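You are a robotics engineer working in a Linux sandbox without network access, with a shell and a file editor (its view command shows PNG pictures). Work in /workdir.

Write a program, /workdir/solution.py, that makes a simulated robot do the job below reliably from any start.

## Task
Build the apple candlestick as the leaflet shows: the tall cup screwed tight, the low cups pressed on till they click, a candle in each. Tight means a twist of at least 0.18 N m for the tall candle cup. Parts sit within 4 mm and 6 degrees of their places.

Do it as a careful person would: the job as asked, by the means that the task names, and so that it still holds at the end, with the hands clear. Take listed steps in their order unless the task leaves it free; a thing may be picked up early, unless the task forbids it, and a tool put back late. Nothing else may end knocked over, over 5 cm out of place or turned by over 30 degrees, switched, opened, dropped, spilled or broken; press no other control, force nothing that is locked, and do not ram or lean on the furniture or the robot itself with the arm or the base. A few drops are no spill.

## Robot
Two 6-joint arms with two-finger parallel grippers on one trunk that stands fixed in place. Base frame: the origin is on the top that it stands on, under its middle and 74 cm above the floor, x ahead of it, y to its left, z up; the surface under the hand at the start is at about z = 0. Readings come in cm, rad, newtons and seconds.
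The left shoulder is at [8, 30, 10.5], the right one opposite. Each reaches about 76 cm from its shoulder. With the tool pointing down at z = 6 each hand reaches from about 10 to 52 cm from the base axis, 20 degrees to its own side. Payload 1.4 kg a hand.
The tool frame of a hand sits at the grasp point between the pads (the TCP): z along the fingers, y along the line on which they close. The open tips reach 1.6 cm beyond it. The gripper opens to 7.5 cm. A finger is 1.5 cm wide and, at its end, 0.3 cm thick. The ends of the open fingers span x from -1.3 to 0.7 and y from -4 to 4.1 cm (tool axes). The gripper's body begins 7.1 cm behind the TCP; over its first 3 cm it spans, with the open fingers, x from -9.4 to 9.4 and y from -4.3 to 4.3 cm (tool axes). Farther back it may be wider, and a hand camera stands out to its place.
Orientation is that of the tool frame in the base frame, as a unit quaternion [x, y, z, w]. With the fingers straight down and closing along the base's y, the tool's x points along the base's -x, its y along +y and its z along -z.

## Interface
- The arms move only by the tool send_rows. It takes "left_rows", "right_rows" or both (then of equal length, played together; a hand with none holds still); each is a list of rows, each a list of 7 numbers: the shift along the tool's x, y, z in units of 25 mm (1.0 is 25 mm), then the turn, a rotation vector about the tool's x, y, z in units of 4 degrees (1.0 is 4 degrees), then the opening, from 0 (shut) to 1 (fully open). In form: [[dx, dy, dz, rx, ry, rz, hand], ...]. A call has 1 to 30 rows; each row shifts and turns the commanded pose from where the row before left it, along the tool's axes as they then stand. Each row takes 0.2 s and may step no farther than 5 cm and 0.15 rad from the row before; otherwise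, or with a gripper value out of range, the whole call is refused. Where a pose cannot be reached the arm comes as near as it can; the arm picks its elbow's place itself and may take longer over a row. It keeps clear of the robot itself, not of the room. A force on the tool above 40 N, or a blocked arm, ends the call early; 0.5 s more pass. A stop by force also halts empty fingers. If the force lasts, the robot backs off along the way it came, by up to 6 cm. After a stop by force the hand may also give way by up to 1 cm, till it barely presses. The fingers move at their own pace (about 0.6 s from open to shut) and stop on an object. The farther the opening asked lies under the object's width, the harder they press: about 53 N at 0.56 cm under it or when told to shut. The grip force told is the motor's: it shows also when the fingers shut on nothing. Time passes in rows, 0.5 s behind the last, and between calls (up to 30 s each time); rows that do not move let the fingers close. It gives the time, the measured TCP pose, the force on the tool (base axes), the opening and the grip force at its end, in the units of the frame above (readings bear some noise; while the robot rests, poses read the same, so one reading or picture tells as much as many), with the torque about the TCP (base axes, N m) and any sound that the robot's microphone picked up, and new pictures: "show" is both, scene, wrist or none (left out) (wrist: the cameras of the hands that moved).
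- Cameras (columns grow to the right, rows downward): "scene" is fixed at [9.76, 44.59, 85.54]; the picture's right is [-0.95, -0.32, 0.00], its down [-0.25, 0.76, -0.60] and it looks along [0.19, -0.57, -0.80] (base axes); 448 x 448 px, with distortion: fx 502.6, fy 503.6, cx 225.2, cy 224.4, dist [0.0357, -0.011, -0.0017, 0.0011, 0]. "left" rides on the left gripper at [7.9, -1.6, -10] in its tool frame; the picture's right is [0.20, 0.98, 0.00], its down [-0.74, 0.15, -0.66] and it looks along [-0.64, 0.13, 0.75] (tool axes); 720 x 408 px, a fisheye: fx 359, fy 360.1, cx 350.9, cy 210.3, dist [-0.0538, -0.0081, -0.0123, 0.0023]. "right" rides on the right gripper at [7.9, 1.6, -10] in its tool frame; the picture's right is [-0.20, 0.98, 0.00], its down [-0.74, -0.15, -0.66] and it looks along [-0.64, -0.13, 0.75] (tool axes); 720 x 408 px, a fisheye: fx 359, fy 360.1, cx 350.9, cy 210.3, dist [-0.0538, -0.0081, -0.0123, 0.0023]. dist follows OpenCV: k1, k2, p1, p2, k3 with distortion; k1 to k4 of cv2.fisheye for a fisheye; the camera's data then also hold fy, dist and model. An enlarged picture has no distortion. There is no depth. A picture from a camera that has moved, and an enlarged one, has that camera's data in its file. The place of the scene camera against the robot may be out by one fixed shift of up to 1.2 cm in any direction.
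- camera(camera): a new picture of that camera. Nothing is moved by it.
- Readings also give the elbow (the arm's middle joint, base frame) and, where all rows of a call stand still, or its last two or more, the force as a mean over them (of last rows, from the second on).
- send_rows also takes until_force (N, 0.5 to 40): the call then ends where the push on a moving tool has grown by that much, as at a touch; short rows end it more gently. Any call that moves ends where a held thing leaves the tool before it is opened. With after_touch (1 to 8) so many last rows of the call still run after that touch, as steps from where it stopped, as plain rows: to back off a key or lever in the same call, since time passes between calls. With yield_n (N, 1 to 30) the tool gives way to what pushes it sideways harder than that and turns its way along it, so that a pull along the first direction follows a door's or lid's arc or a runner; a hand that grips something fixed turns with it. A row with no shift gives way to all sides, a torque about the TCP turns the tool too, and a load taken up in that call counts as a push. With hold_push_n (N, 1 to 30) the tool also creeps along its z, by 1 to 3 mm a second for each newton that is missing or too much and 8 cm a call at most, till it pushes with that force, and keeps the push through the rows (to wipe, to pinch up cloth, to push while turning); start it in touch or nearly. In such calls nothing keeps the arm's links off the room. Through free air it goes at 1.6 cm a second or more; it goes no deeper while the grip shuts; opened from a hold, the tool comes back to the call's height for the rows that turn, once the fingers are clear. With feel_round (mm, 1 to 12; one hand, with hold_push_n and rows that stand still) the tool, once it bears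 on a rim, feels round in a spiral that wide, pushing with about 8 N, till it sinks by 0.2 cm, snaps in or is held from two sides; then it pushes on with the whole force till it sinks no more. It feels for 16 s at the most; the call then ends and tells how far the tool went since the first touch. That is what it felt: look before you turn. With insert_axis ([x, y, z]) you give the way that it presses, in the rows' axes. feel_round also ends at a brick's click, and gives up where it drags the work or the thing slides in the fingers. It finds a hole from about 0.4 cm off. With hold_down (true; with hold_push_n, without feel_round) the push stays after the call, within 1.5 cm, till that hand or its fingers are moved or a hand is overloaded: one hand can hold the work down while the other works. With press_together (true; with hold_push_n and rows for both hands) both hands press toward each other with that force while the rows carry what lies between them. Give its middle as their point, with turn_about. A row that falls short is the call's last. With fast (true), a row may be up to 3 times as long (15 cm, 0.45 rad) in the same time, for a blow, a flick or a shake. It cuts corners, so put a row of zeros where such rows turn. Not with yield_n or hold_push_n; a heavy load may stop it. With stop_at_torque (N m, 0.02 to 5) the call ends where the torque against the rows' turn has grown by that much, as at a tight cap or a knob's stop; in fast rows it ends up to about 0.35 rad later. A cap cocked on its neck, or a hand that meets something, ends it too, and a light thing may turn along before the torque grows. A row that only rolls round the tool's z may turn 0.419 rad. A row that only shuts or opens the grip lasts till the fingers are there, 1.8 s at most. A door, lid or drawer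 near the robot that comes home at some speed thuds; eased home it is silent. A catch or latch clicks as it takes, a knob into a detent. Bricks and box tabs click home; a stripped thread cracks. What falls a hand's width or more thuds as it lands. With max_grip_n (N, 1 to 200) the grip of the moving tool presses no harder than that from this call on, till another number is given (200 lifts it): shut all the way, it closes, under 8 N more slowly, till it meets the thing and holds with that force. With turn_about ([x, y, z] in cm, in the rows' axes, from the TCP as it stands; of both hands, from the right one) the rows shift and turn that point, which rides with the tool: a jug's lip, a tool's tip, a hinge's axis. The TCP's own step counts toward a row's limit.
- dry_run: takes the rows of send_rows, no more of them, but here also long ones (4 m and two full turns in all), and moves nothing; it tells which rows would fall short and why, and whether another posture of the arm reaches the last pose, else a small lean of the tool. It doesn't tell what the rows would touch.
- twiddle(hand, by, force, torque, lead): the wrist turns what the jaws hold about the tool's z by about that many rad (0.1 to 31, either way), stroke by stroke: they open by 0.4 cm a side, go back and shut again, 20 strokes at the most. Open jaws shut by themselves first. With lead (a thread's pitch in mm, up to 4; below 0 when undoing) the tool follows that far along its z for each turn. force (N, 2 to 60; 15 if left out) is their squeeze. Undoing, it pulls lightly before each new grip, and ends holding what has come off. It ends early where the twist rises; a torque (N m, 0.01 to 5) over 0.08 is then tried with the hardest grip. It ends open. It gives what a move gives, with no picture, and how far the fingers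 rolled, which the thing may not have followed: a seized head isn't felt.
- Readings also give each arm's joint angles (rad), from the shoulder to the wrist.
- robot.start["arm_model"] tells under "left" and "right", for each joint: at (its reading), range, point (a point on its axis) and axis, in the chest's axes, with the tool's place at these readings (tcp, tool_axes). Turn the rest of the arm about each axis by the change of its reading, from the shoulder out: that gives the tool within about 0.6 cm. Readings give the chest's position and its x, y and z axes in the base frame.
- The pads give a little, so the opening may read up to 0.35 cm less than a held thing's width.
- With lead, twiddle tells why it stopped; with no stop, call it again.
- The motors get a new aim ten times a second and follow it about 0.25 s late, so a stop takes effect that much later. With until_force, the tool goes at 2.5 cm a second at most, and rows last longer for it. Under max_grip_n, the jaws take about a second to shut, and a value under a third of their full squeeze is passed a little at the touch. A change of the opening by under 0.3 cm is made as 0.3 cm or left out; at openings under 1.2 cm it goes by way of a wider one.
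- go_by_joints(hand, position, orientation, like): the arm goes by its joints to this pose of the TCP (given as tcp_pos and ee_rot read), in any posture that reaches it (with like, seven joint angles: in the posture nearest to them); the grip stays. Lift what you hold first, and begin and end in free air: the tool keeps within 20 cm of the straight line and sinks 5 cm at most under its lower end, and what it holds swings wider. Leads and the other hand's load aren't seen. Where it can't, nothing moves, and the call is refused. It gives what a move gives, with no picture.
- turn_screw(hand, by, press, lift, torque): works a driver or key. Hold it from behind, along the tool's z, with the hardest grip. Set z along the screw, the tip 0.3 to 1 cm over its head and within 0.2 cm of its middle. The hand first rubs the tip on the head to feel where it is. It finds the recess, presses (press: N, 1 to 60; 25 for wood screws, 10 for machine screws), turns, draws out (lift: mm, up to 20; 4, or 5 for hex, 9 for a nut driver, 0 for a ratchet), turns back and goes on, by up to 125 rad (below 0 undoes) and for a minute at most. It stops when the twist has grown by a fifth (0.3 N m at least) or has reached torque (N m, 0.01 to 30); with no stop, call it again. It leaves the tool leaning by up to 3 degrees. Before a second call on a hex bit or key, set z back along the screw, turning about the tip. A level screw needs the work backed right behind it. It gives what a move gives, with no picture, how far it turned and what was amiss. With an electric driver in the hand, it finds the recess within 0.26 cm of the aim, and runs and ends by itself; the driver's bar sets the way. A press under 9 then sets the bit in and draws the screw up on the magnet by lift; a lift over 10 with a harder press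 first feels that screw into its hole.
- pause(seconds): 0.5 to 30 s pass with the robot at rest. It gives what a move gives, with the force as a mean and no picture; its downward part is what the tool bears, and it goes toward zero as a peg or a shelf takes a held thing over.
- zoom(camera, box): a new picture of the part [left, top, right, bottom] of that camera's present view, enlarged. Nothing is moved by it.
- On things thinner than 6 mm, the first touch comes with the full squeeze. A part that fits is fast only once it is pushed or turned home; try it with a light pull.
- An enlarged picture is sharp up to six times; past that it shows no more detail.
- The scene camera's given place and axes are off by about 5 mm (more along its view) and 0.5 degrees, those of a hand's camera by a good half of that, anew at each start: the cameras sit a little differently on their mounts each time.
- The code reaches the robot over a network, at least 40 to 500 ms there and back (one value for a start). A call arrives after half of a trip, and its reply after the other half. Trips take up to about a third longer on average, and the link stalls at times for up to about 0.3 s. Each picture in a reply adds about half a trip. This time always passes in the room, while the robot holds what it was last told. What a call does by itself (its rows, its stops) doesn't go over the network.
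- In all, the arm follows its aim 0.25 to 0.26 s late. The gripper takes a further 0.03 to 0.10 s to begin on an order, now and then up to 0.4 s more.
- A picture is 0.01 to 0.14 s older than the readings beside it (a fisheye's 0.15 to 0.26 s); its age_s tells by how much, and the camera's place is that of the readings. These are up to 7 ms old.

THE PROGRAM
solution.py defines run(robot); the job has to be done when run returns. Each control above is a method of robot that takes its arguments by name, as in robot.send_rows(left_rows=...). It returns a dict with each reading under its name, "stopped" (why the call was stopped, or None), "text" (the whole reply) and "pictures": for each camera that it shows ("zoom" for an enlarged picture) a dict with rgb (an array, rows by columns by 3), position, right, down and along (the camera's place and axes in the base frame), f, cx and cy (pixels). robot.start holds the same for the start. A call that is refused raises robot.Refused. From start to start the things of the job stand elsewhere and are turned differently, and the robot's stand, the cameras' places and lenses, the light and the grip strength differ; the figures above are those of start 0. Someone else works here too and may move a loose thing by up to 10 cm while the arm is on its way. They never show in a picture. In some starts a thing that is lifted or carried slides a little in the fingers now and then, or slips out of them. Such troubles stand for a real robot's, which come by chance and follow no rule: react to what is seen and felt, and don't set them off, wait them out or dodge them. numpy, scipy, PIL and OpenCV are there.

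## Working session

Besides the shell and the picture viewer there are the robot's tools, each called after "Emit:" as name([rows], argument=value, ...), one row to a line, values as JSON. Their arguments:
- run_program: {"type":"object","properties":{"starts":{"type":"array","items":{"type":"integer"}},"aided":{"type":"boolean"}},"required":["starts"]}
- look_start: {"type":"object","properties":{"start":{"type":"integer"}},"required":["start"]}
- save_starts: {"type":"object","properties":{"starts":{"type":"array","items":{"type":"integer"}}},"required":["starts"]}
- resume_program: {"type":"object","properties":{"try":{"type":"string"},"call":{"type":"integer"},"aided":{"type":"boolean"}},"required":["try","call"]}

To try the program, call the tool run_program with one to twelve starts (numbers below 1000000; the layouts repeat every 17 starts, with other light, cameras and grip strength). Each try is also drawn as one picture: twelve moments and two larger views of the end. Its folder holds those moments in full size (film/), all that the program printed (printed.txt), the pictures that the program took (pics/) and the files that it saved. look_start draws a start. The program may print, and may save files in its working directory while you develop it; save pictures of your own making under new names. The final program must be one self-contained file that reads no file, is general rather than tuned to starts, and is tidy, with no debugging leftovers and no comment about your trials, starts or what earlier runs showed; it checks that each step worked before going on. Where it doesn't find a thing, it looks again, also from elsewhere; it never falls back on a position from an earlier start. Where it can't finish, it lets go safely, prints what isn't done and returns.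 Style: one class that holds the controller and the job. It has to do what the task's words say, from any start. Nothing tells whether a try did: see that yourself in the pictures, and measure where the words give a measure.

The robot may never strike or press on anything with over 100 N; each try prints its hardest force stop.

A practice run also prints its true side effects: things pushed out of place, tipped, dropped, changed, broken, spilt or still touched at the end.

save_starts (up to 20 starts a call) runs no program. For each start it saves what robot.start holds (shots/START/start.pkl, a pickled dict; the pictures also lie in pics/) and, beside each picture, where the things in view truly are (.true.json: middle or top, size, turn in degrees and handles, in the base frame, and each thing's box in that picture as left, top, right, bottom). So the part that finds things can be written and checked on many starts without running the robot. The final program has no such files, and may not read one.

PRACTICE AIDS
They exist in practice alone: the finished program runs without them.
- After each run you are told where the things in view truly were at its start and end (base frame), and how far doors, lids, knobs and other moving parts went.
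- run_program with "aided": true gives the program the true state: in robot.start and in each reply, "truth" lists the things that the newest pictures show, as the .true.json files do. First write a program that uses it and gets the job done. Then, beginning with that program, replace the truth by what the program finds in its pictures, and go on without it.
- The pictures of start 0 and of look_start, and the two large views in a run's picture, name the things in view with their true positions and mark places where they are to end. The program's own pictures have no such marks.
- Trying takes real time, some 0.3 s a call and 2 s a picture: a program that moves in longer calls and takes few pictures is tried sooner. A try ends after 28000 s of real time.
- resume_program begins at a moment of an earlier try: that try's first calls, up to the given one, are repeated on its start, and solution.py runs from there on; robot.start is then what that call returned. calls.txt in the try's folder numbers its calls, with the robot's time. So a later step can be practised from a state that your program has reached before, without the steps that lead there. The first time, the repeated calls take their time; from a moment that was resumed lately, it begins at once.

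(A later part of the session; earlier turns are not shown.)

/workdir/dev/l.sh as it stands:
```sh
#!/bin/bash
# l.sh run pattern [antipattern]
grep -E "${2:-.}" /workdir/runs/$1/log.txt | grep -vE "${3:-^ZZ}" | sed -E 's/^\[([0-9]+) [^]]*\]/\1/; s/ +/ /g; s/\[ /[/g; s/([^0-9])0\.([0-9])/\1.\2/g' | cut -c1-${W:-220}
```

Emit:
run_program(starts=[17,22,23,24,27,28,30,33], aided=true)

```text
start 17: the program ran to its end; ended at 1861 s after 822 calls; force stops 0; side effects: none; picture: runs/025_start17/film.png
truly, at the start (base frame, cm): candlestick foot middle [38.0, -3.0, 9.1], turned -90.0 degrees; red apple bead middle [26.5, 28.7, 3.5], turned -170.0 degrees; long candle arm middle [44.5, 17.0, 2.5], turned -90.0 degrees; yellow apple bead middle [23.3, 7.4, 3.5], turned -91.0 degrees; short candle arm middle [37.5, 17.0, 2.5], turned -90.0 degrees; short candle middle [38.5, -17.0, 6.2], turned -90.0 degrees; short candle middle [38.5, -22.5, 6.2], turned -90.0 degrees; short candle middle [38.5, -28.1, 6.2], turned -90.0 degrees; short candle middle [44.5, -19.7, 6.2], turned -90.0 degrees; short candle middle [44.5, -25.2, 6.2], turned -90.0 degrees; tall candle cup middle [20.6, -1.5, 1.7], turned 106.0 degrees; low candle cup middle [33.0, -14.5, 2.9], turned -90.0 degrees; low candle cup middle [33.0, -21.5, 2.9], turned -90.0 degrees; low candle cup middle [23.1, -29.3, 2.9], turned 159.0 degrees; low candle cup middle [23.7, -20.6, 2.9], turned -54.0 degrees; candlestick work board middle [36.0, -3.0, 1.5], turned -90.0 degrees
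truly, at the end (base frame, cm): candlestick foot middle [37.9, -2.7, 9.1], turned -93.0 degrees; red apple bead middle [37.9, -2.6, 5.7], turned -87.0 degrees; long candle arm middle [37.8, -2.7, 9.2], turned -92.0 degrees; yellow apple bead middle [38.0, -2.6, 11.9], turned -95.0 degrees; short candle arm middle [37.9, -2.7, 15.4], turned -5.0 degrees; short candle middle [38.4, -17.0, 6.2], turned -90.0 degrees; short candle middle [38.4, -22.5, 6.2], turned -90.0 degrees; short candle middle [38.4, -28.0, 6.2], turned -90.0 degrees; short candle middle [44.4, -19.7, 6.2], turned -90.0 degrees; short candle middle [44.4, -25.2, 6.2], turned -90.0 degrees; tall candle cup middle [37.9, -2.7, 18.3], turned 142.0 degrees; low candle cup middle [31.2, -14.9, 3.0], turned -73.0 degrees; low candle cup middle [32.9, -21.5, 2.9], turned -90.0 degrees; low candle cup middle [23.0, -29.3, 2.9], turned 159.0 degrees; low candle cup middle [23.6, -20.6, 2.9], turned -54.0 degrees; candlestick leaflet middle [60.8, -7.5, 13.3], turned -91.0 degrees
Traceback (most recent call last):
  File "solution.py", line 2067, in guarded
    try:f()
        ~^^
  File "solution.py", line 2080, in job
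    try:b.build();b.save('end')
        ~~~~~~~^^
  File "solution.py", line 1942, in build
    self.add_all("low cup", "candle")
    ~~~~~~~~~~~~^^^^^^^^^^^^^^^^^^^^^
  File "solution.py", line 1922, in add_all
    self.add(kind)
    ~~~~~~~~^^^^^^
  File "solution.py", line 1917, in add
    raise Impasse(f"the {kind} wouldn't go on")
<run_path>.Impasse: the low cup wouldn't go on

start 22: the program ran to its end; ended at 3116 s after 1407 calls; force stops 0; side effects: none; picture: runs/025_start22/film.png
truly, at the start (base frame, cm): candlestick foot middle [32.7, 12.5, 9.1], turned -88.0 degrees; red apple bead middle [17.6, 17.7, 3.5], turned -53.0 degrees; long candle arm middle [38.5, 32.7, 2.5], turned -88.0 degrees; yellow apple bead middle [9.0, 8.2, 2.3], turned -101.0 degrees; short candle arm middle [31.5, 32.5, 2.5], turned -88.0 degrees; short candle middle [33.7, -1.5, 6.2], turned -88.0 degrees; short candle middle [33.9, -7.0, 6.2], turned -88.0 degrees; short candle middle [34.0, -12.4, 6.2], turned -88.0 degrees; short candle middle [39.8, -4.0, 6.2], turned -88.0 degrees; short candle middle [40.0, -9.4, 6.2], turned -88.0 degrees; tall candle cup middle [34.0, -17.7, 2.9], turned -179.0 degrees; low candle cup middle [28.1, 0.9, 2.9], turned -88.0 degrees; low candle cup middle [38.5, 1.8, 2.9], turned 165.0 degrees; low candle cup middle [20.2, -16.5, 2.9], turned -70.0 degrees; low candle cup middle [39.5, -17.5, 2.9], turned 5.0 degrees; candlestick work board middle [30.7, 12.5, 1.5], turned -88.0 degrees
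truly, at the end (base frame, cm): candlestick foot middle [32.5, 12.9, 9.1], turned -97.0 degrees; red apple bead middle [32.5, 12.9, 5.7], turned -39.0 degrees; long candle arm middle [32.4, 12.9, 9.2], turned 82.0 degrees; yellow apple bead middle [32.4, 13.0, 11.9], turned -86.0 degrees; short candle arm middle [32.5, 13.0, 15.4], turned -8.0 degrees; short candle middle [26.3, 13.9, 22.2], turned -113.0 degrees; short candle middle [38.6, 12.1, 22.2], turned -110.0 degrees; short candle middle [32.4, 13.0, 23.9], turned -93.0 degrees; short candle middle [33.6, 21.7, 16.0], turned -98.0 degrees; short candle middle [31.2, 4.2, 16.0], turned -46.0 degrees; tall candle cup middle [32.5, 12.9, 18.3], turned -170.0 degrees; low candle cup middle [33.7, 21.7, 11.3], turned -176.0 degrees; low candle cup middle [26.3, 13.9, 17.5], turned 117.0 degrees; low candle cup middle [38.6, 12.0, 17.5], turned -16.0 degrees; low candle cup middle [31.2, 4.2, 11.3], turned 4.0 degrees; candlestick work board middle [30.7, 12.5, 1.5], turned -88.0 degrees

start 23: the program ran to its end; ended at 2189 s after 1047 calls; force stops 0; side effects: none; picture: runs/025_start23/film.png
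truly, at the start (base frame, cm): candlestick foot middle [34.0, 6.5, 9.1], turned 85.0 degrees; red apple bead middle [14.7, 22.1, 2.3], turned -104.0 degrees; long candle arm middle [45.5, 29.7, 2.5], turned 89.0 degrees; yellow apple bead middle [27.9, 44.0, 2.7], turned -178.0 degrees; short candle arm middle [37.5, 27.0, 2.5], turned -90.0 degrees; short candle middle [38.5, -7.0, 6.2], turned -90.0 degrees; short candle middle [38.5, -12.5, 6.2], turned -90.0 degrees; short candle middle [38.5, -18.0, 6.2], turned -90.0 degrees; short candle middle [44.5, -9.7, 6.2], turned -90.0 degrees; short candle middle [44.5, -15.2, 6.2], turned -90.0 degrees; tall candle cup middle [31.6, -12.6, 2.9], turned -75.0 degrees; low candle cup middle [33.0, -4.5, 2.9], turned -90.0 degrees; low candle cup middle [44.7, -4.5, 2.9], turned -177.0 degrees; low candle cup middle [52.2, -17.4, 1.7], turned 2.0 degrees; low candle cup middle [25.1, -26.7, 1.8], turned 177.0 degrees; candlestick work board middle [36.0, 7.0, 1.5], turned -90.0 degrees
truly, at the end (base frame, cm): candlestick foot middle [34.3, 6.3, 9.1], turned 81.0 degrees; red apple bead middle [34.3, 6.4, 5.7], turned 164.0 degrees; long candle arm middle [34.3, 6.3, 9.2], turned -100.0 degrees; yellow apple bead middle [34.3, 6.3, 11.9], turned 89.0 degrees; short candle arm middle [34.3, 6.3, 15.4], turned -10.0 degrees; short candle middle [38.5, -7.1, 6.2], turned -90.0 degrees; short candle middle [38.5, -12.6, 6.2], turned -90.0 degrees; short candle middle [38.5, -18.1, 6.2], turned -90.0 degrees; short candle middle [44.5, -9.8, 6.2], turned -90.0 degrees; short candle middle [44.5, -15.3, 6.2], turned -90.0 degrees; tall candle cup middle [34.3, 6.3, 18.3], turned -125.0 degrees; low candle cup middle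 [29.5, -6.4, 2.9], turned -91.0 degrees; low candle cup middle [35.8, 14.9, 11.3], turned -103.0 degrees; low candle cup middle [52.2, -17.4, 1.7], turned 2.0 degrees; low candle cup middle [40.4, 5.2, 17.5], turned -17.0 degrees; candlestick work board middle [36.0, 6.9, 1.5], turned -90.0 degrees
Traceback (most recent call last):
  File "solution.py", line 2067, in guarded
    try:f()
        ~^^
  File "solution.py", line 2080, in job
    try:b.build();b.save('end')
        ~~~~~~~^^
  File "solution.py", line 1942, in build
    self.add_all("low cup", "candle")
    ~~~~~~~~~~~~^^^^^^^^^^^^^^^^^^^^^
  File "solution.py", line 1922, in add_all
    self.add(kind)
    ~~~~~~~~^^^^^^
  File "solution.py", line 1917, in add
    raise Impasse(f"the {kind} wouldn't go on")
<run_path>.Impasse: the low cup wouldn't go on

start 24: the program ran to its end; ended at 3180 s after 1253 calls; force stops 0; side effects: none; picture: runs/025_start24/film.png
truly, at the start (base frame, cm): candlestick foot middle [33.0, 7.0, 9.1], turned -90.0 degrees; red apple bead middle [23.3, 35.9, 3.5], turned -65.0 degrees; long candle arm middle [39.5, 27.0, 2.5], turned -90.0 degrees; yellow apple bead middle [10.2, 1.1, 2.3], turned -55.0 degrees; short candle arm middle [32.5, 27.0, 2.5], turned -90.0 degrees; short candle middle [33.5, -7.0, 6.2], turned -90.0 degrees; short candle middle [33.5, -12.5, 6.2], turned -90.0 degrees; short candle middle [33.5, -18.0, 6.2], turned -90.0 degrees; short candle middle [39.5, -9.7, 6.2], turned -90.0 degrees; short candle middle [39.5, -15.2, 6.2], turned -90.0 degrees; tall candle cup middle [15.6, -30.0, 1.7], turned 4.0 degrees; low candle cup middle [28.0, -4.5, 2.9], turned -90.0 degrees; low candle cup middle [28.0, -11.5,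 2.9], turned -90.0 degrees; low candle cup middle [13.7, -17.2, 1.7], turned 105.0 degrees; low candle cup middle [16.3, -6.5, 1.7], turned -164.0 degrees; candlestick work board middle [31.0, 7.0, 1.5], turned -90.0 degrees
truly, at the end (base frame, cm): candlestick foot middle [33.0, 7.3, 9.1], turned -94.0 degrees; red apple bead middle [33.0, 7.3, 5.7], turned -131.0 degrees; long candle arm middle [33.0, 7.3, 9.2], turned -94.0 degrees; yellow apple bead middle [33.0, 7.2, 11.9], turned -85.0 degrees; short candle arm middle [33.0, 7.2, 15.4], turned -5.0 degrees; short candle middle [26.8, 7.8, 22.2], turned -113.0 degrees; short candle middle [39.1, 6.6, 22.2], turned -112.0 degrees; short candle middle [33.0, 7.3, 23.9], turned -65.0 degrees; short candle middle [33.7, 16.0, 16.0], turned -89.0 degrees; short candle middle [32.3, -1.5, 16.0], turned -45.0 degrees; tall candle cup middle [33.0, 7.3, 18.3], turned 110.0 degrees; low candle cup middle [32.3, -1.5, 11.3], turned -78.0 degrees; low candle cup middle [33.6, 16.0, 11.3], turned -70.0 degrees; low candle cup middle [26.8, 7.8, 17.5], turned -97.0 degrees; low candle cup middle [39.2, 6.7, 17.5], turned -64.0 degrees; candlestick leaflet middle [59.7, 8.4, 13.3], turned -90.0 degrees

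start 27: the program ran to its end; ended at 3354 s after 1281 calls; force stops 0; side effects: none; picture: runs/025_start27/film.png
truly, at the start (base frame, cm): candlestick foot middle [37.9, 2.7, 9.1], turned -89.0 degrees; red apple bead middle [22.4, 33.0, 3.5], turned 3.0 degrees; long candle arm middle [43.9, 22.8, 2.5], turned -89.0 degrees; yellow apple bead middle [13.8, 9.6, 2.3], turned 150.0 degrees; short candle arm middle [36.9, 22.7, 2.5], turned -89.0 degrees; short candle middle [38.7, -11.3, 6.2], turned -89.0 degrees; short candle middle [38.8, -16.8, 6.2], turned -89.0 degrees; short candle middle [38.9, -22.3, 6.2], turned -89.0 degrees; short candle middle [44.7, -13.8, 6.2], turned -89.0 degrees; short candle middle [44.9, -19.3, 6.2], turned -89.0 degrees; tall candle cup middle [42.0, -28.1, 2.9], turned -155.0 degrees; low candle cup middle [45.8, -8.5, 2.9], turned -57.0 degrees; low candle cup middle [33.8, -9.0, 2.9], turned 36.0 degrees; low candle cup middle [19.7, 2.3, 1.7], turned -38.0 degrees; low candle cup middle [21.7, -18.6, 1.9], turned -159.0 degrees; candlestick work board middle [35.9, 2.7, 1.5], turned -89.0 degrees
truly, at the end (base frame, cm): candlestick foot middle [37.7, 2.3, 9.1], turned -96.0 degrees; red apple bead middle [37.7, 2.3, 5.7], turned -69.0 degrees; long candle arm middle [37.7, 2.3, 9.2], turned -97.0 degrees; yellow apple bead middle [37.8, 2.4, 11.9], turned 10.0 degrees; short candle arm middle [37.7, 2.3, 15.4], turned -7.0 degrees; short candle middle [31.6, 3.2, 22.2], turned -114.0 degrees; short candle middle [38.7, 11.1, 16.0], turned -128.0 degrees; short candle middle [43.8, 1.5, 22.2], turned -93.0 degrees; short candle middle [36.7, -6.4, 16.0], turned -94.0 degrees; short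 candle middle [37.7, 2.3, 23.9], turned -99.0 degrees; tall candle cup middle [37.7, 2.3, 18.3], turned -153.0 degrees; low candle cup middle [36.7, -6.4, 11.3], turned 4.0 degrees; low candle cup middle [43.9, 1.5, 17.5], turned 78.0 degrees; low candle cup middle [31.6, 3.1, 17.5], turned -21.0 degrees; low candle cup middle [38.7, 11.1, 11.3], turned -102.0 degrees; candlestick work board middle [35.9, 2.6, 1.5], turned -89.0 degrees

start 28: the program ran to its end; ended at 3763 s after 1574 calls; force stops 0; side effects: none; picture: runs/025_start28/film.png
truly, at the start (base frame, cm): candlestick foot middle [38.0, 12.0, 9.1], turned -90.0 degrees; red apple bead middle [29.1, 38.7, 3.5], turned 93.0 degrees; long candle arm middle [44.5, 32.0, 2.5], turned -90.0 degrees; yellow apple bead middle [20.7, 37.5, 2.3], turned -44.0 degrees; short candle arm middle [37.5, 32.0, 2.5], turned -90.0 degrees; short candle middle [38.5, -2.0, 6.2], turned -90.0 degrees; short candle middle [38.5, -7.5, 6.2], turned -90.0 degrees; short candle middle [38.5, -13.0, 6.2], turned -90.0 degrees; short candle middle [44.5, -4.7, 6.2], turned -90.0 degrees; short candle middle [44.5, -10.2, 6.2], turned -90.0 degrees; tall candle cup middle [22.7, -11.9, 2.5], turned 169.0 degrees; low candle cup middle [33.0, 0.5, 2.9], turned -90.0 degrees; low candle cup middle [33.0, -6.5, 2.9], turned -90.0 degrees; low candle cup middle [33.4, -12.8, 2.9], turned 122.0 degrees; low candle cup middle [51.0, -16.9, 1.7], turned -100.0 degrees; candlestick work board middle [36.0, 12.0, 1.5], turned -90.0 degrees
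truly, at the end (base frame, cm): candlestick foot middle [38.1, 12.1, 9.1], turned -95.0 degrees; red apple bead middle [38.1, 12.1, 5.7], turned -82.0 degrees; long candle arm middle [38.1, 12.1, 9.2], turned 84.0 degrees; yellow apple bead middle [38.1, 12.1, 11.9], turned -175.0 degrees; short candle arm middle [38.1, 12.1, 15.4], turned -6.0 degrees; short candle middle [32.0, 12.8, 22.2], turned -115.0 degrees; short candle middle [44.2, 11.4, 22.2], turned -106.0 degrees; short candle middle [38.1, 12.1, 23.9], turned -74.0 degrees; short candle middle [39.0, 20.9, 16.0], turned -97.0 degrees; short candle middle [37.1, 3.4, 16.0], turned -86.0 degrees; tall candle cup middle [38.1, 12.1, 18.3], turned 164.0 degrees; low candle cup middle [32.0, 12.8, 17.5], turned -73.0 degrees; low candle cup middle [44.3, 11.4, 17.5], turned -61.0 degrees; low candle cup middle [39.1, 20.9, 11.3], turned 128.0 degrees; low candle cup middle [37.2, 3.4, 11.3], turned -62.0 degrees; candlestick leaflet middle [60.9, 18.6, 13.3], turned -92.0 degrees

start 30: the program ran to its end; ended at 2939 s after 1223 calls; force stops 0; side effects: none; picture: runs/025_start30/film.png
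truly, at the start (base frame, cm): candlestick foot middle [38.0, 12.0, 9.1], turned -90.0 degrees; red apple bead middle [26.4, 34.7, 3.5], turned 5.0 degrees; long candle arm middle [44.5, 32.0, 2.5], turned -90.0 degrees; yellow apple bead middle [28.5, 27.0, 3.5], turned -90.0 degrees; short candle arm middle [37.5, 32.0, 2.5], turned -90.0 degrees; short candle middle [38.5, -2.0, 6.2], turned -90.0 degrees; short candle middle [38.5, -7.5, 6.2], turned -90.0 degrees; short candle middle [38.5, -13.0, 6.2], turned -90.0 degrees; short candle middle [44.5, -4.7, 6.2], turned -90.0 degrees; short candle middle [44.5, -10.2, 6.2], turned -90.0 degrees; tall candle cup middle [29.9, -16.5, 2.9], turned 105.0 degrees; low candle cup middle [33.0, 0.5, 2.9], turned -90.0 degrees; low candle cup middle [44.5, 1.2, 2.9], turned 171.0 degrees; low candle cup middle [24.1, -6.7, 2.9], turned -161.0 degrees; low candle cup middle [26.4, 13.5, 2.9], turned 128.0 degrees; candlestick work board middle [36.0, 12.0, 1.5], turned -90.0 degrees
truly, at the end (base frame, cm): candlestick foot middle [38.2, 11.6, 9.1], turned -93.0 degrees; red apple bead middle [38.2, 11.6, 5.7], turned -26.0 degrees; long candle arm middle [38.1, 11.6, 9.2], turned 86.0 degrees; yellow apple bead middle [38.2, 11.5, 11.9], turned -89.0 degrees; short candle arm middle [38.2, 11.6, 15.4], turned -4.0 degrees; short candle middle [32.0, 12.0, 22.2], turned -111.0 degrees; short candle middle [44.4, 11.1, 22.2], turned -109.0 degrees; short candle middle [38.2, 11.6, 23.9], turned -58.0 degrees; short candle middle [38.8, 20.3, 16.0], turned -85.0 degrees; short candle middle [37.5, 2.8, 16.0], turned -76.0 degrees; tall candle cup middle [38.2, 11.6, 18.3], turned -126.0 degrees; low candle cup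 middle [38.8, 20.4, 11.3], turned -115.0 degrees; low candle cup middle [32.0, 12.0, 17.5], turned 147.0 degrees; low candle cup middle [44.4, 11.1, 17.5], turned -117.0 degrees; low candle cup middle [37.5, 2.8, 11.3], turned 127.0 degrees; candlestick work board middle [36.0, 12.0, 1.5], turned -90.0 degrees

start 33: the program ran to its end; ended at 2184 s after 730 calls; force stops 0; side effects: none; picture: runs/025_start33/film.png
truly, at the start (base frame, cm): candlestick foot middle [38.0, 2.0, 9.1], turned -90.0 degrees; red apple bead middle [23.8, 25.1, 3.5], turned 38.0 degrees; long candle arm middle [44.5, 22.0, 2.5], turned -90.0 degrees; yellow apple bead middle [24.2, -3.6, 3.5], turned -54.0 degrees; short candle arm middle [37.5, 22.0, 2.5], turned -90.0 degrees; short candle middle [38.5, -12.0, 6.2], turned -90.0 degrees; short candle middle [38.5, -17.5, 6.2], turned -90.0 degrees; short candle middle [38.5, -23.0, 6.2], turned -90.0 degrees; short candle middle [44.5, -14.7, 6.2], turned -90.0 degrees; short candle middle [44.5, -20.2, 6.2], turned -90.0 degrees; tall candle cup middle [45.5, -26.0, 2.9], turned -149.0 degrees; low candle cup middle [33.0, -9.5, 2.9], turned -90.0 degrees; low candle cup middle [33.0, -16.5, 2.9], turned -90.0 degrees; low candle cup middle [27.4, -26.8, 2.9], turned 7.0 degrees; low candle cup middle [21.5, -26.1, 1.7], turned 170.0 degrees; candlestick work board middle [36.0, 2.0, 1.5], turned -90.0 degrees
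truly, at the end (base frame, cm): candlestick foot middle [46.5, -22.2, 8.5], turned -144.0 degrees; red apple bead middle [46.2, -22.2, 5.2], turned -24.0 degrees; long candle arm middle [46.5, -22.2, 8.7], turned -147.0 degrees; yellow apple bead middle [46.8, -22.3, 11.3], turned -72.0 degrees; short candle arm middle [47.1, -22.4, 14.9], turned -55.0 degrees; short candle middle [30.0, -22.6, 6.2], turned -101.0 degrees; short candle middle [29.0, -28.0, 6.2], turned -101.0 degrees; short candle middle [28.0, -33.4, 6.2], turned -100.0 degrees; short candle middle [35.5, -26.4, 6.2], turned -103.0 degrees; short candle middle [34.5, -31.8, 6.2], turned -101.0 degrees; tall candle cup middle [47.4, -22.4, 18.2], turned -61.0 degrees; low candle cup middle [24.1, -24.8, 2.9], turned -78.0 degrees; low candle cup middle [23.9, -28.5, 2.9], turned -103.0 degrees; low candle cup middle [16.5, -35.1, 2.9], turned -3.0 degrees; low candle cup middle [11.5, -32.1, 1.7], turned 169.0 degrees; candlestick work board middle [30.2, -8.4, 1.5], turned -101.0 degrees
truly, parts that move: right fifth garden window turns from 0 (shut) to 70 (open) degrees: 0 at the start, 0 to 0 on the way, 0 at the end; right sixth garden window turns from 0 (shut) to 70 (open) degrees: 0 at the start, 0 to 0 on the way, 0 at the end; left sixth garden window turns from 0 (shut) to 70 (open) degrees: 0 at the start, 0 to 0 on the way, 0 at the end
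Traceback (most recent call last):
  File "solution.py", line 2067, in guarded
    try:f()
        ~^^
  File "solution.py", line 2080, in job
    try:b.build();b.save('end')
        ~~~~~~~^^
  File "solution.py", line 1940, in build
    self.add_all(*STACK)
    ~~~~~~~~~~~~^^^^^^^^
  File "solution.py", line 1922, in add_all
    self.add(kind)
    ~~~~~~~~^^^^^^
  File "solution.py", line 1905, in add
    self.look_for(part.kind)
    ~~~~~~~~~~~~~^^^^^^^^^^^
  File "solution.py", line 1807, in look_for
    raise Impasse(f"a {kind} can't be found")
<run_path>.Impasse: a foot can't be found
```

```bash
cd /workdir
W=180 dev/l.sh 025_start33 "plan|SETB|TEXT|REFUSED|confirm|seen|set down|search|inspect|gripped|align" | awk '$1>=200' | head -40
```

```text
214 confirm yellow bead .53 .56 [-.03 -.05 0. ] [.52 .05 -1.22]
214 plan short bar left cost 1.55 from [36.21 21.05 2.47] lean 39.00 to [36.61 .96 14.14] 3.20 2.80
223 gripped 2.75 2.80
237 seen [.18 -.1 1.25] [.26 -.64 -.03]
241 seen [.05 .05 .45] [-.37 -.55 -.39]
259 confirm short bar .63 .52 [.03 -.03 -.02] [.48 -.32 1.05]
265 inspect tall cup [.78 .83] [-.18 .18 0. ] tilt 75.70
265 plan tall cup right cost 5.81 from [43.04 -26.84 2.78] lean 85.00 to [36.53 1. 15.84] 3.20 2.70
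273 gripped 2.44 2.70
286 seen [-.07 -.23 .55] [1.94 1.23 -.01]
289 seen [0. .09 .49] [1.33 1.27 .28]
293 seen [-.01 .02 -.59] [.26 -.42 .12]
357 confirm tall cup .62 .26 [-.7 -.33 .3 ] [.08 -1.38 -9.51]
369 gripped 2.46 2.70
377 SETBACK the tall cup and its place can't be made out
388 confirm tall cup .64 .34 [-.45 -.47 .58] [.36 -.32 -14.8 ]
395 gripped 2.44 2.70
403 SETBACK the tall cup and its place can't be made out
414 confirm tall cup .64 .35 [-.51 -.52 .58] [.55 -.45 -15.48]
421 gripped 2.60 2.70
426 seen [-.77 -.53 -.7 ] [.69 -.72 -7.58]
429 seen [-.54 -.61 -.67] [1.21 -.02 -3.24]
432 SETBACK the right arm can't go straight there
441 confirm tall cup .09 .07 [.17 .04 .27] [-.88 2.73 1.75]
443 TEXT stopped in row 6 (right hand): the held thing left the tool; the commanded pose is now the measured one
443 SETBACK the right arm stopped short: stopped in row 6 (right hand): the held thing left the tool; the commanded pose is now the measured one
451 confirm tall cup .07 .07 [.07 -.32 -.7 ] [-.05 -.03 -6.57]
458 confirm tall cup .04 .05 [.16 -.14 .2 ] [-.49 .83 -5.62]
458 SETBACK the foot isn't where it was
475 search ((foot [40.97 -19.18 9.61] .17) (foot [39.09 -17.12 7.33] .25) (foot [38.28 -17.96 7.97] .15))
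529 search ((foot [40.43 -21.51 9.25] .17) (foot [36.95 -19.37 7.31] .13) (foot [42.29 -23.84 7.02] .13))
545 search ((foot [37.73 -21.03 8.13] .00))
557 search ((foot [43.44 -20.12 7.15] .12) (foot [48.56 14.84 8.87] .06))
569 search ((foot [42.88 -16.3 7.59] .00) (foot [38.27 -23.81 7.85] .00))
580 search ((foot [43.29 -14.59 9.26] .00) (foot [41.49 -10.99 9.11] .00))
592 search ((foot [40.41 -20.81 8.97] .14) (foot [38.02 -21.17 7.14] .16) (foot [41.53 -17.34 7.81] .16))
605 search ((foot [40.57 -20.86 7.63] .15) (foot [44.52 -21.85 7.02] .11) (foot [40.54 -18.92 7.17] .14))
619 search ((foot [7.4 18.17 8.24] .05))
633 search ((foot [33.93 -35.16 8.27] .00) (foot [35.67 -39.93 9.32] .00) (foot [33.96 -39.1 9.35] .00))
646 search ((foot [.08 -21.79 8.13] .14) (foot [3.6 -6.97 8.93] .13) (foot [1.18 -27.12 7.75] .21))
```

View /workdir/runs/025_start33/film.png

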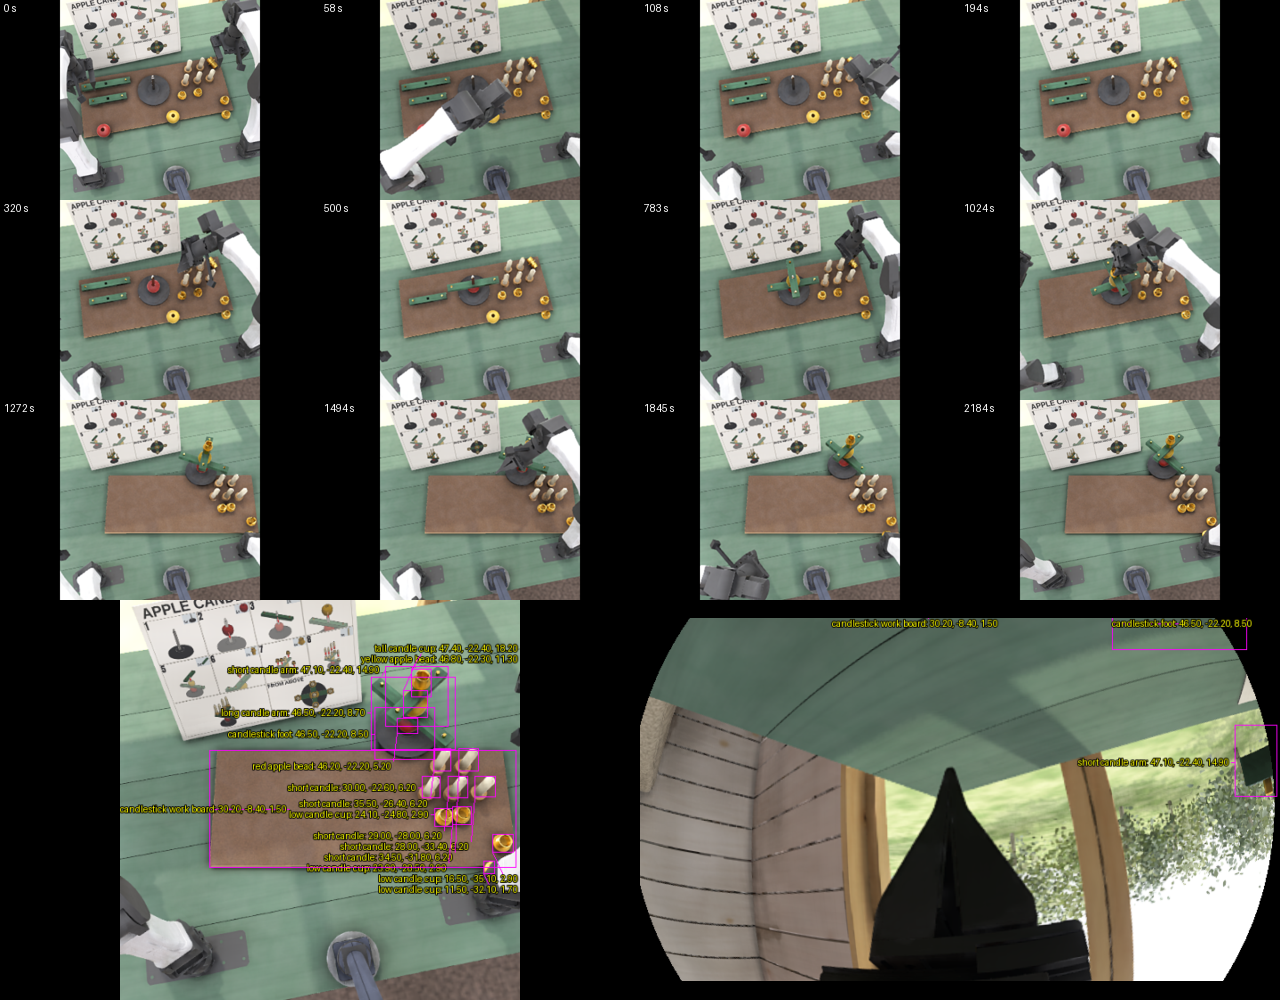

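```bash
cd /workdir; wc -l src/*.py; cat src/80_job.py
```

```text
    85 src/00_geometry.py
    79 src/05_solids.py
    88 src/10_kinematics.py
    47 src/15_robot_shape.py
   147 src/20_parts.py
   117 src/25_fitting.py
   100 src/30_search.py
    50 src/35_grasps.py
   178 src/40_motion.py
   121 src/50_calibration.py
   109 src/55_finding.py
   135 src/60_planning.py
    85 src/62_looking.py
   108 src/65_grasping.py
    78 src/70_handling.py
   223 src/75_joining.py
   224 src/80_job.py
  1974 total
    # ------------------------------------------------------------ the job

    def of_kind(self, *kinds):
        return [part for part in self.parts if part.kind in kinds]

    def free_seats(self, kind):
        """The places in the candlestick that a part of that kind can take next."""
        stack = [part for part in self.borne_by(self.foot) if part.done]
        if kind in STACK:
            quarters = self.foot.pose @ pose(spin(Z, np.array([0, np.pi / 2])), STACK[kind] * Z)
            along = self.of_kind("long bar")[0].pose[:3, 1] if kind == "short bar" else self.board.pose[:3, 0]
            seat, entry = max(quarters, key=lambda frame: abs(frame[:3, 0] @ along)), self.foot.shape.height - STACK[kind]
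            drops = (0.1, 1.2, 2.4) if "bead" in kind else (0,)
            return [make_place(seat, self.foot, entry, 1.5 * drop, beside=stack, threaded=kind == "tall cup", drop=drop)
                    for drop in drops]
        if kind == "low cup":
            seats = [make_place(bar.pose @ pose(at=peg), bar, 0.9, steep=2.0)
                     for bar in self.of_kind("long bar", "short bar") for peg in bar.shape.pegs]
        else:
            seats = [make_place(cup.pose @ pose(at=(cup.shape.height - SOCKET_DEPTH) * Z), cup, SOCKET_DEPTH)
                     for cup in self.of_kind("tall cup", "low cup") if cup.done]
        seats = [seat for seat in seats
                 if not any(part.done and norm((part.pose - seat.pose)[:3, 3]) < 3 for part in self.borne_by(seat.base))]
        return sorted(seats, key=lambda seat: -seat.pose[0, 3] - 0.2 * seat.pose[2, 3])[:1]

    def survey(self, move):
        """Wide views of the whole table from both hands."""
        views = []
        for arm in self.arms:
            self.set_opening(arm, 0)
            for q in SURVEY:
                with suppress(Setback):
                    move(arm, self.mirrored(arm, q), rest=3)
                    views.append(self.wide_view(arm))
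            with suppress(Setback):
                move(arm, self.mirrored(arm, PARK))
        return views

    def look_for(self, kind):
        """Looks for a missing part: where it is likeliest to be, then over the whole table, then spot by spot."""
        missing = [part for part in self.of_kind(kind) if part.pose is None]
        traces = [part.last_pose for part in missing] + [part.pose for part in self.of_kind("candle")] + [pose(at=30 * X)]
        likeliest = next(frame for frame in traces if frame is not None)[:2, 3]
        spots = sorted(product((10, 28, 46), range(-40, 41, 20)), key=lambda spot: norm(spot - likeliest))
        for spot in [likeliest, None, *spots]:
            if spot is None:
                self.park_both()
                views = self.survey(self.travel)
            else:
                arm = self.nearest_arm(spot)
                self.park(self.other(arm))
                views = self.views_of(arm, np.array([[*spot, 2.5]]), 14, 5, 55 * DEG, self.parts)
            if len(views) > 1:
                self.find_missing(views)
            if any(part.pose is not None for part in missing):
                return
        raise Impasse(f"a {kind} can't be found")

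    def get_ready(self):
        """Calibrates the arms, and finds the leaflet and the parts."""
        for arm in self.arms:
            raised = pose(leaning(0, 20 * DEG), [*arm.tool[:2, 3], 20])
            with suppress(Setback):
                self.follow(arm, [inverse(arm.side, raised), self.mirrored(arm, PARK)])
        views = self.survey(self.follow)
        if not self.calibrate(views):
            views += self.survey(self.follow)
            if not self.calibrate(views):
                raise Impasse("the cameras show too little to calibrate the arms")
        for arm in self.arms:
            self.list_lookouts(arm)
        self.furniture += self.leaflet_solid()
        self.find_missing(views)
        for part in (self.board, self.foot, *self.of_kind("candle")):
            if part.pose is None:
                self.look_for(part.kind)
        self.parts += [make_part("holder", pose(at=[*candle.pose[:2, 3], self.level + BOARD_TOP]))
                       for candle in self.of_kind("candle") if candle.pose[2, 2] > 0.9]

    def fetch(self, kind):
        """Picks up the handiest part of that kind, or else a neighbour that is in its way."""
        seats, loose = self.free_seats(kind), [part for part in self.of_kind(kind) if not part.done]
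        known = [part for part in loose if part.pose is not None]
        for part in known:
            offset = middle_of(part) - seats[0].pose[:3, 3]
            if norm(offset[:2]) < 1.2 and offset[2] > 0:
                part.place, part.base, part.felt_home = seats[0], seats[0].base, False
                return
        moves = list(filter(None, [self.plan_move(part, seats) for part in known]))
        if not moves and len(known) < len(loose):
            self.look_for(kind)
            return
        move = min(moves, key=lambda each: each.cost, default=None)
        if not move or "bead" in kind or "cup" in kind:
            part = move.part if move else known[self.setbacks % len(known)]
            self.inspect(part)
            move = self.plan_move(part, seats) or self.plan_move(part, seats, lift=0.9) or self.make_room(part)
        if not move:
            raise Setback(f"the {kind} can't be grasped")
        self.note("plan", move.part.kind, move.arm.name, "cost", move.cost, "from", middle_of(move.part), "lean", angle_between(move.hold.tool[:3, 2], -move.part.pose[:3, 2]) / DEG, "to", move.place.pose[:3, 3], move.lift, move.hold.width)
        move.part.place, move.part.tries = move.place, 0
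        self.grasp(move.arm, move.part, move.hold)
        self.glide(move.arm, shifted(move.arm.tool, move.lift * Z))
        if move.lift < 3:
            self.glide(move.arm, shifted(move.arm.tool, move.hold.way * [1, 1, 0.1]))

    def deliver(self, arm):
        """Takes the held part to its planned place, or to a spare one if its grip doesn't suit that."""
        part, place = arm.held, arm.held.place
        self.park(self.other(arm))
        self.check_grip(arm)
        part.tries += 1
        hold = None
        if part.tries <= 3 and (not place.base or place.base.pose is not None):
            place.pose = place.base.pose @ place.seat if place.base else place.pose
            _, hold = self.hold_at(arm, place)
        if not hold:
            options = [(*self.hold_at(arm, spare), spare) for spare in self.spare_places(part)]
            _, hold, place = min(options, default=[None] * 3, key=lambda option:
                                 option[0] + option[2].dislike + self.random.uniform(0, 0.5 * self.setbacks))
        if not hold:
            raise Setback(f"there is no place for the {part.kind}")
        part.place = place
        (self.join if place.base else self.set_down)(arm, place, hold)

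    def finish(self, part):
        """Checks a part that has been left on its base, and takes hold of it again if it isn't home."""
        place = part.place
        for arm in self.arms:
            if arm.held:
                self.let_go(arm)
        if part.base.kind == "holder":
            part.base = None
        elif self.confirm(part) and (part.felt_home or "cup" not in part.kind):
            part.done = True
        else:
            place.pose = part.base.pose @ place.seat
            here = make_place(part.pose, part.base, steep=place.steep, beside=place.bases, threaded=place.threaded)
            rated = [(*self.holds(arm, part, here, grasps_for(part.kind)), arm) for arm in self.arms]
            costs, ways, arm = min(rated, key=lambda each: each[0].min())
            if not ways:
                raise Setback(f"the {part.kind} can't be grasped again")
            self.note("regrip", part.kind)
            self.grasp(arm, part, ways[costs.argmin()])
            self.join(arm, place, ways[costs.argmin()])

    def add(self, kind):
        """Adds a part of that kind to the candlestick, going on from where things are after each setback."""
        self.note("next"); self.save(kind)
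        self.setbacks, count = 0, len(self.built())
        for _ in range(40):
            try:
                for part in self.lost_parts():
                    if part.kind in (kind, "foot") and part.pose is None:
                        self.look_for(part.kind)
                if put_on := [part for part in self.parts if part.base and not part.done]:
                    self.finish(put_on[0])
                elif carrying := [arm for arm in self.arms if arm.held]:
                    self.deliver(carrying[0])
                else:
                    self.fetch(kind)
                if len(self.built()) > count:
                    return
            except (Setback, self.robot.Refused) as setback:
                self.note("SETBACK", setback)
                self.setbacks += 1
        raise Impasse(f"the {kind} wouldn't go on")

    def add_all(self, *kinds):
        for kind in kinds:
            while not all(part.done for part in self.of_kind(kind)):
                self.add(kind)

    def review(self):
        """Looks at the whole candlestick from both sides. A candle that seems amiss has to be confirmed anew."""
        views = []
        with suppress(Setback):
            for arm in sorted(self.arms, key=lambda each: -each.tool[0, 3]):
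                self.park(self.other(arm))
                views += self.views_of(arm, apply(self.foot.pose, [13 * Z]), 17, 2, 25 * DEG, self.built())
            self.align(views, np.array([0, -10, -20]) * DEG)
            for candle in self.of_kind("candle"):
                if candle.done:
                    seen, cup = self.track(views, [candle, candle.base], [[0.3] * 3 + [0.04] * 3] * 2)
                    misfit = (seen.pose - candle.pose - cup.pose + candle.base.pose)[:3, 3]
                    candle.done = seen.score > 0.28 and norm(misfit) < 0.4
                    self.note("review", seen.score, misfit)

    def build(self):
        self.add_all(*STACK)
        self.review()
        self.add_all("low cup", "candle")
        self.review()
        self.add_all("candle")

    def withdraw(self):
        """Puts down what is held and takes both hands clear."""
        for arm, _ in product(self.arms, range(3)):
            with suppress(Setback, self.robot.Refused):
                if arm.held and not arm.held.base:
                    arm.held.tries = np.inf
                    self.deliver(arm)
        for arm in sorted(self.arms, key=lambda each: each.tool[0, 3]):
            with suppress(Setback, self.robot.Refused):
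                if arm.held and (arm.held.base or middle_of(arm.held)[2] < 8):
                    self.let_go(arm)
            for posture in (PARK, REST):
                with suppress(Setback, self.robot.Refused):
                    self.travel(arm, self.mirrored(arm, posture))

    def run(self):
        try:
            self.get_ready()
            self.build()
        except (Impasse, Setback, self.robot.Refused) as trouble:
            print(f"Stopped: {trouble}.")
        finally:
            self.withdraw()
        missing = [part.kind for part in self.of_kind(*KIT[2:]) if not part.done]
        print("Not done: " + ", ".join(missing) + "." if missing else "The candlestick is built.")


def run(robot):
    CandlestickBuilder(robot).run()
```

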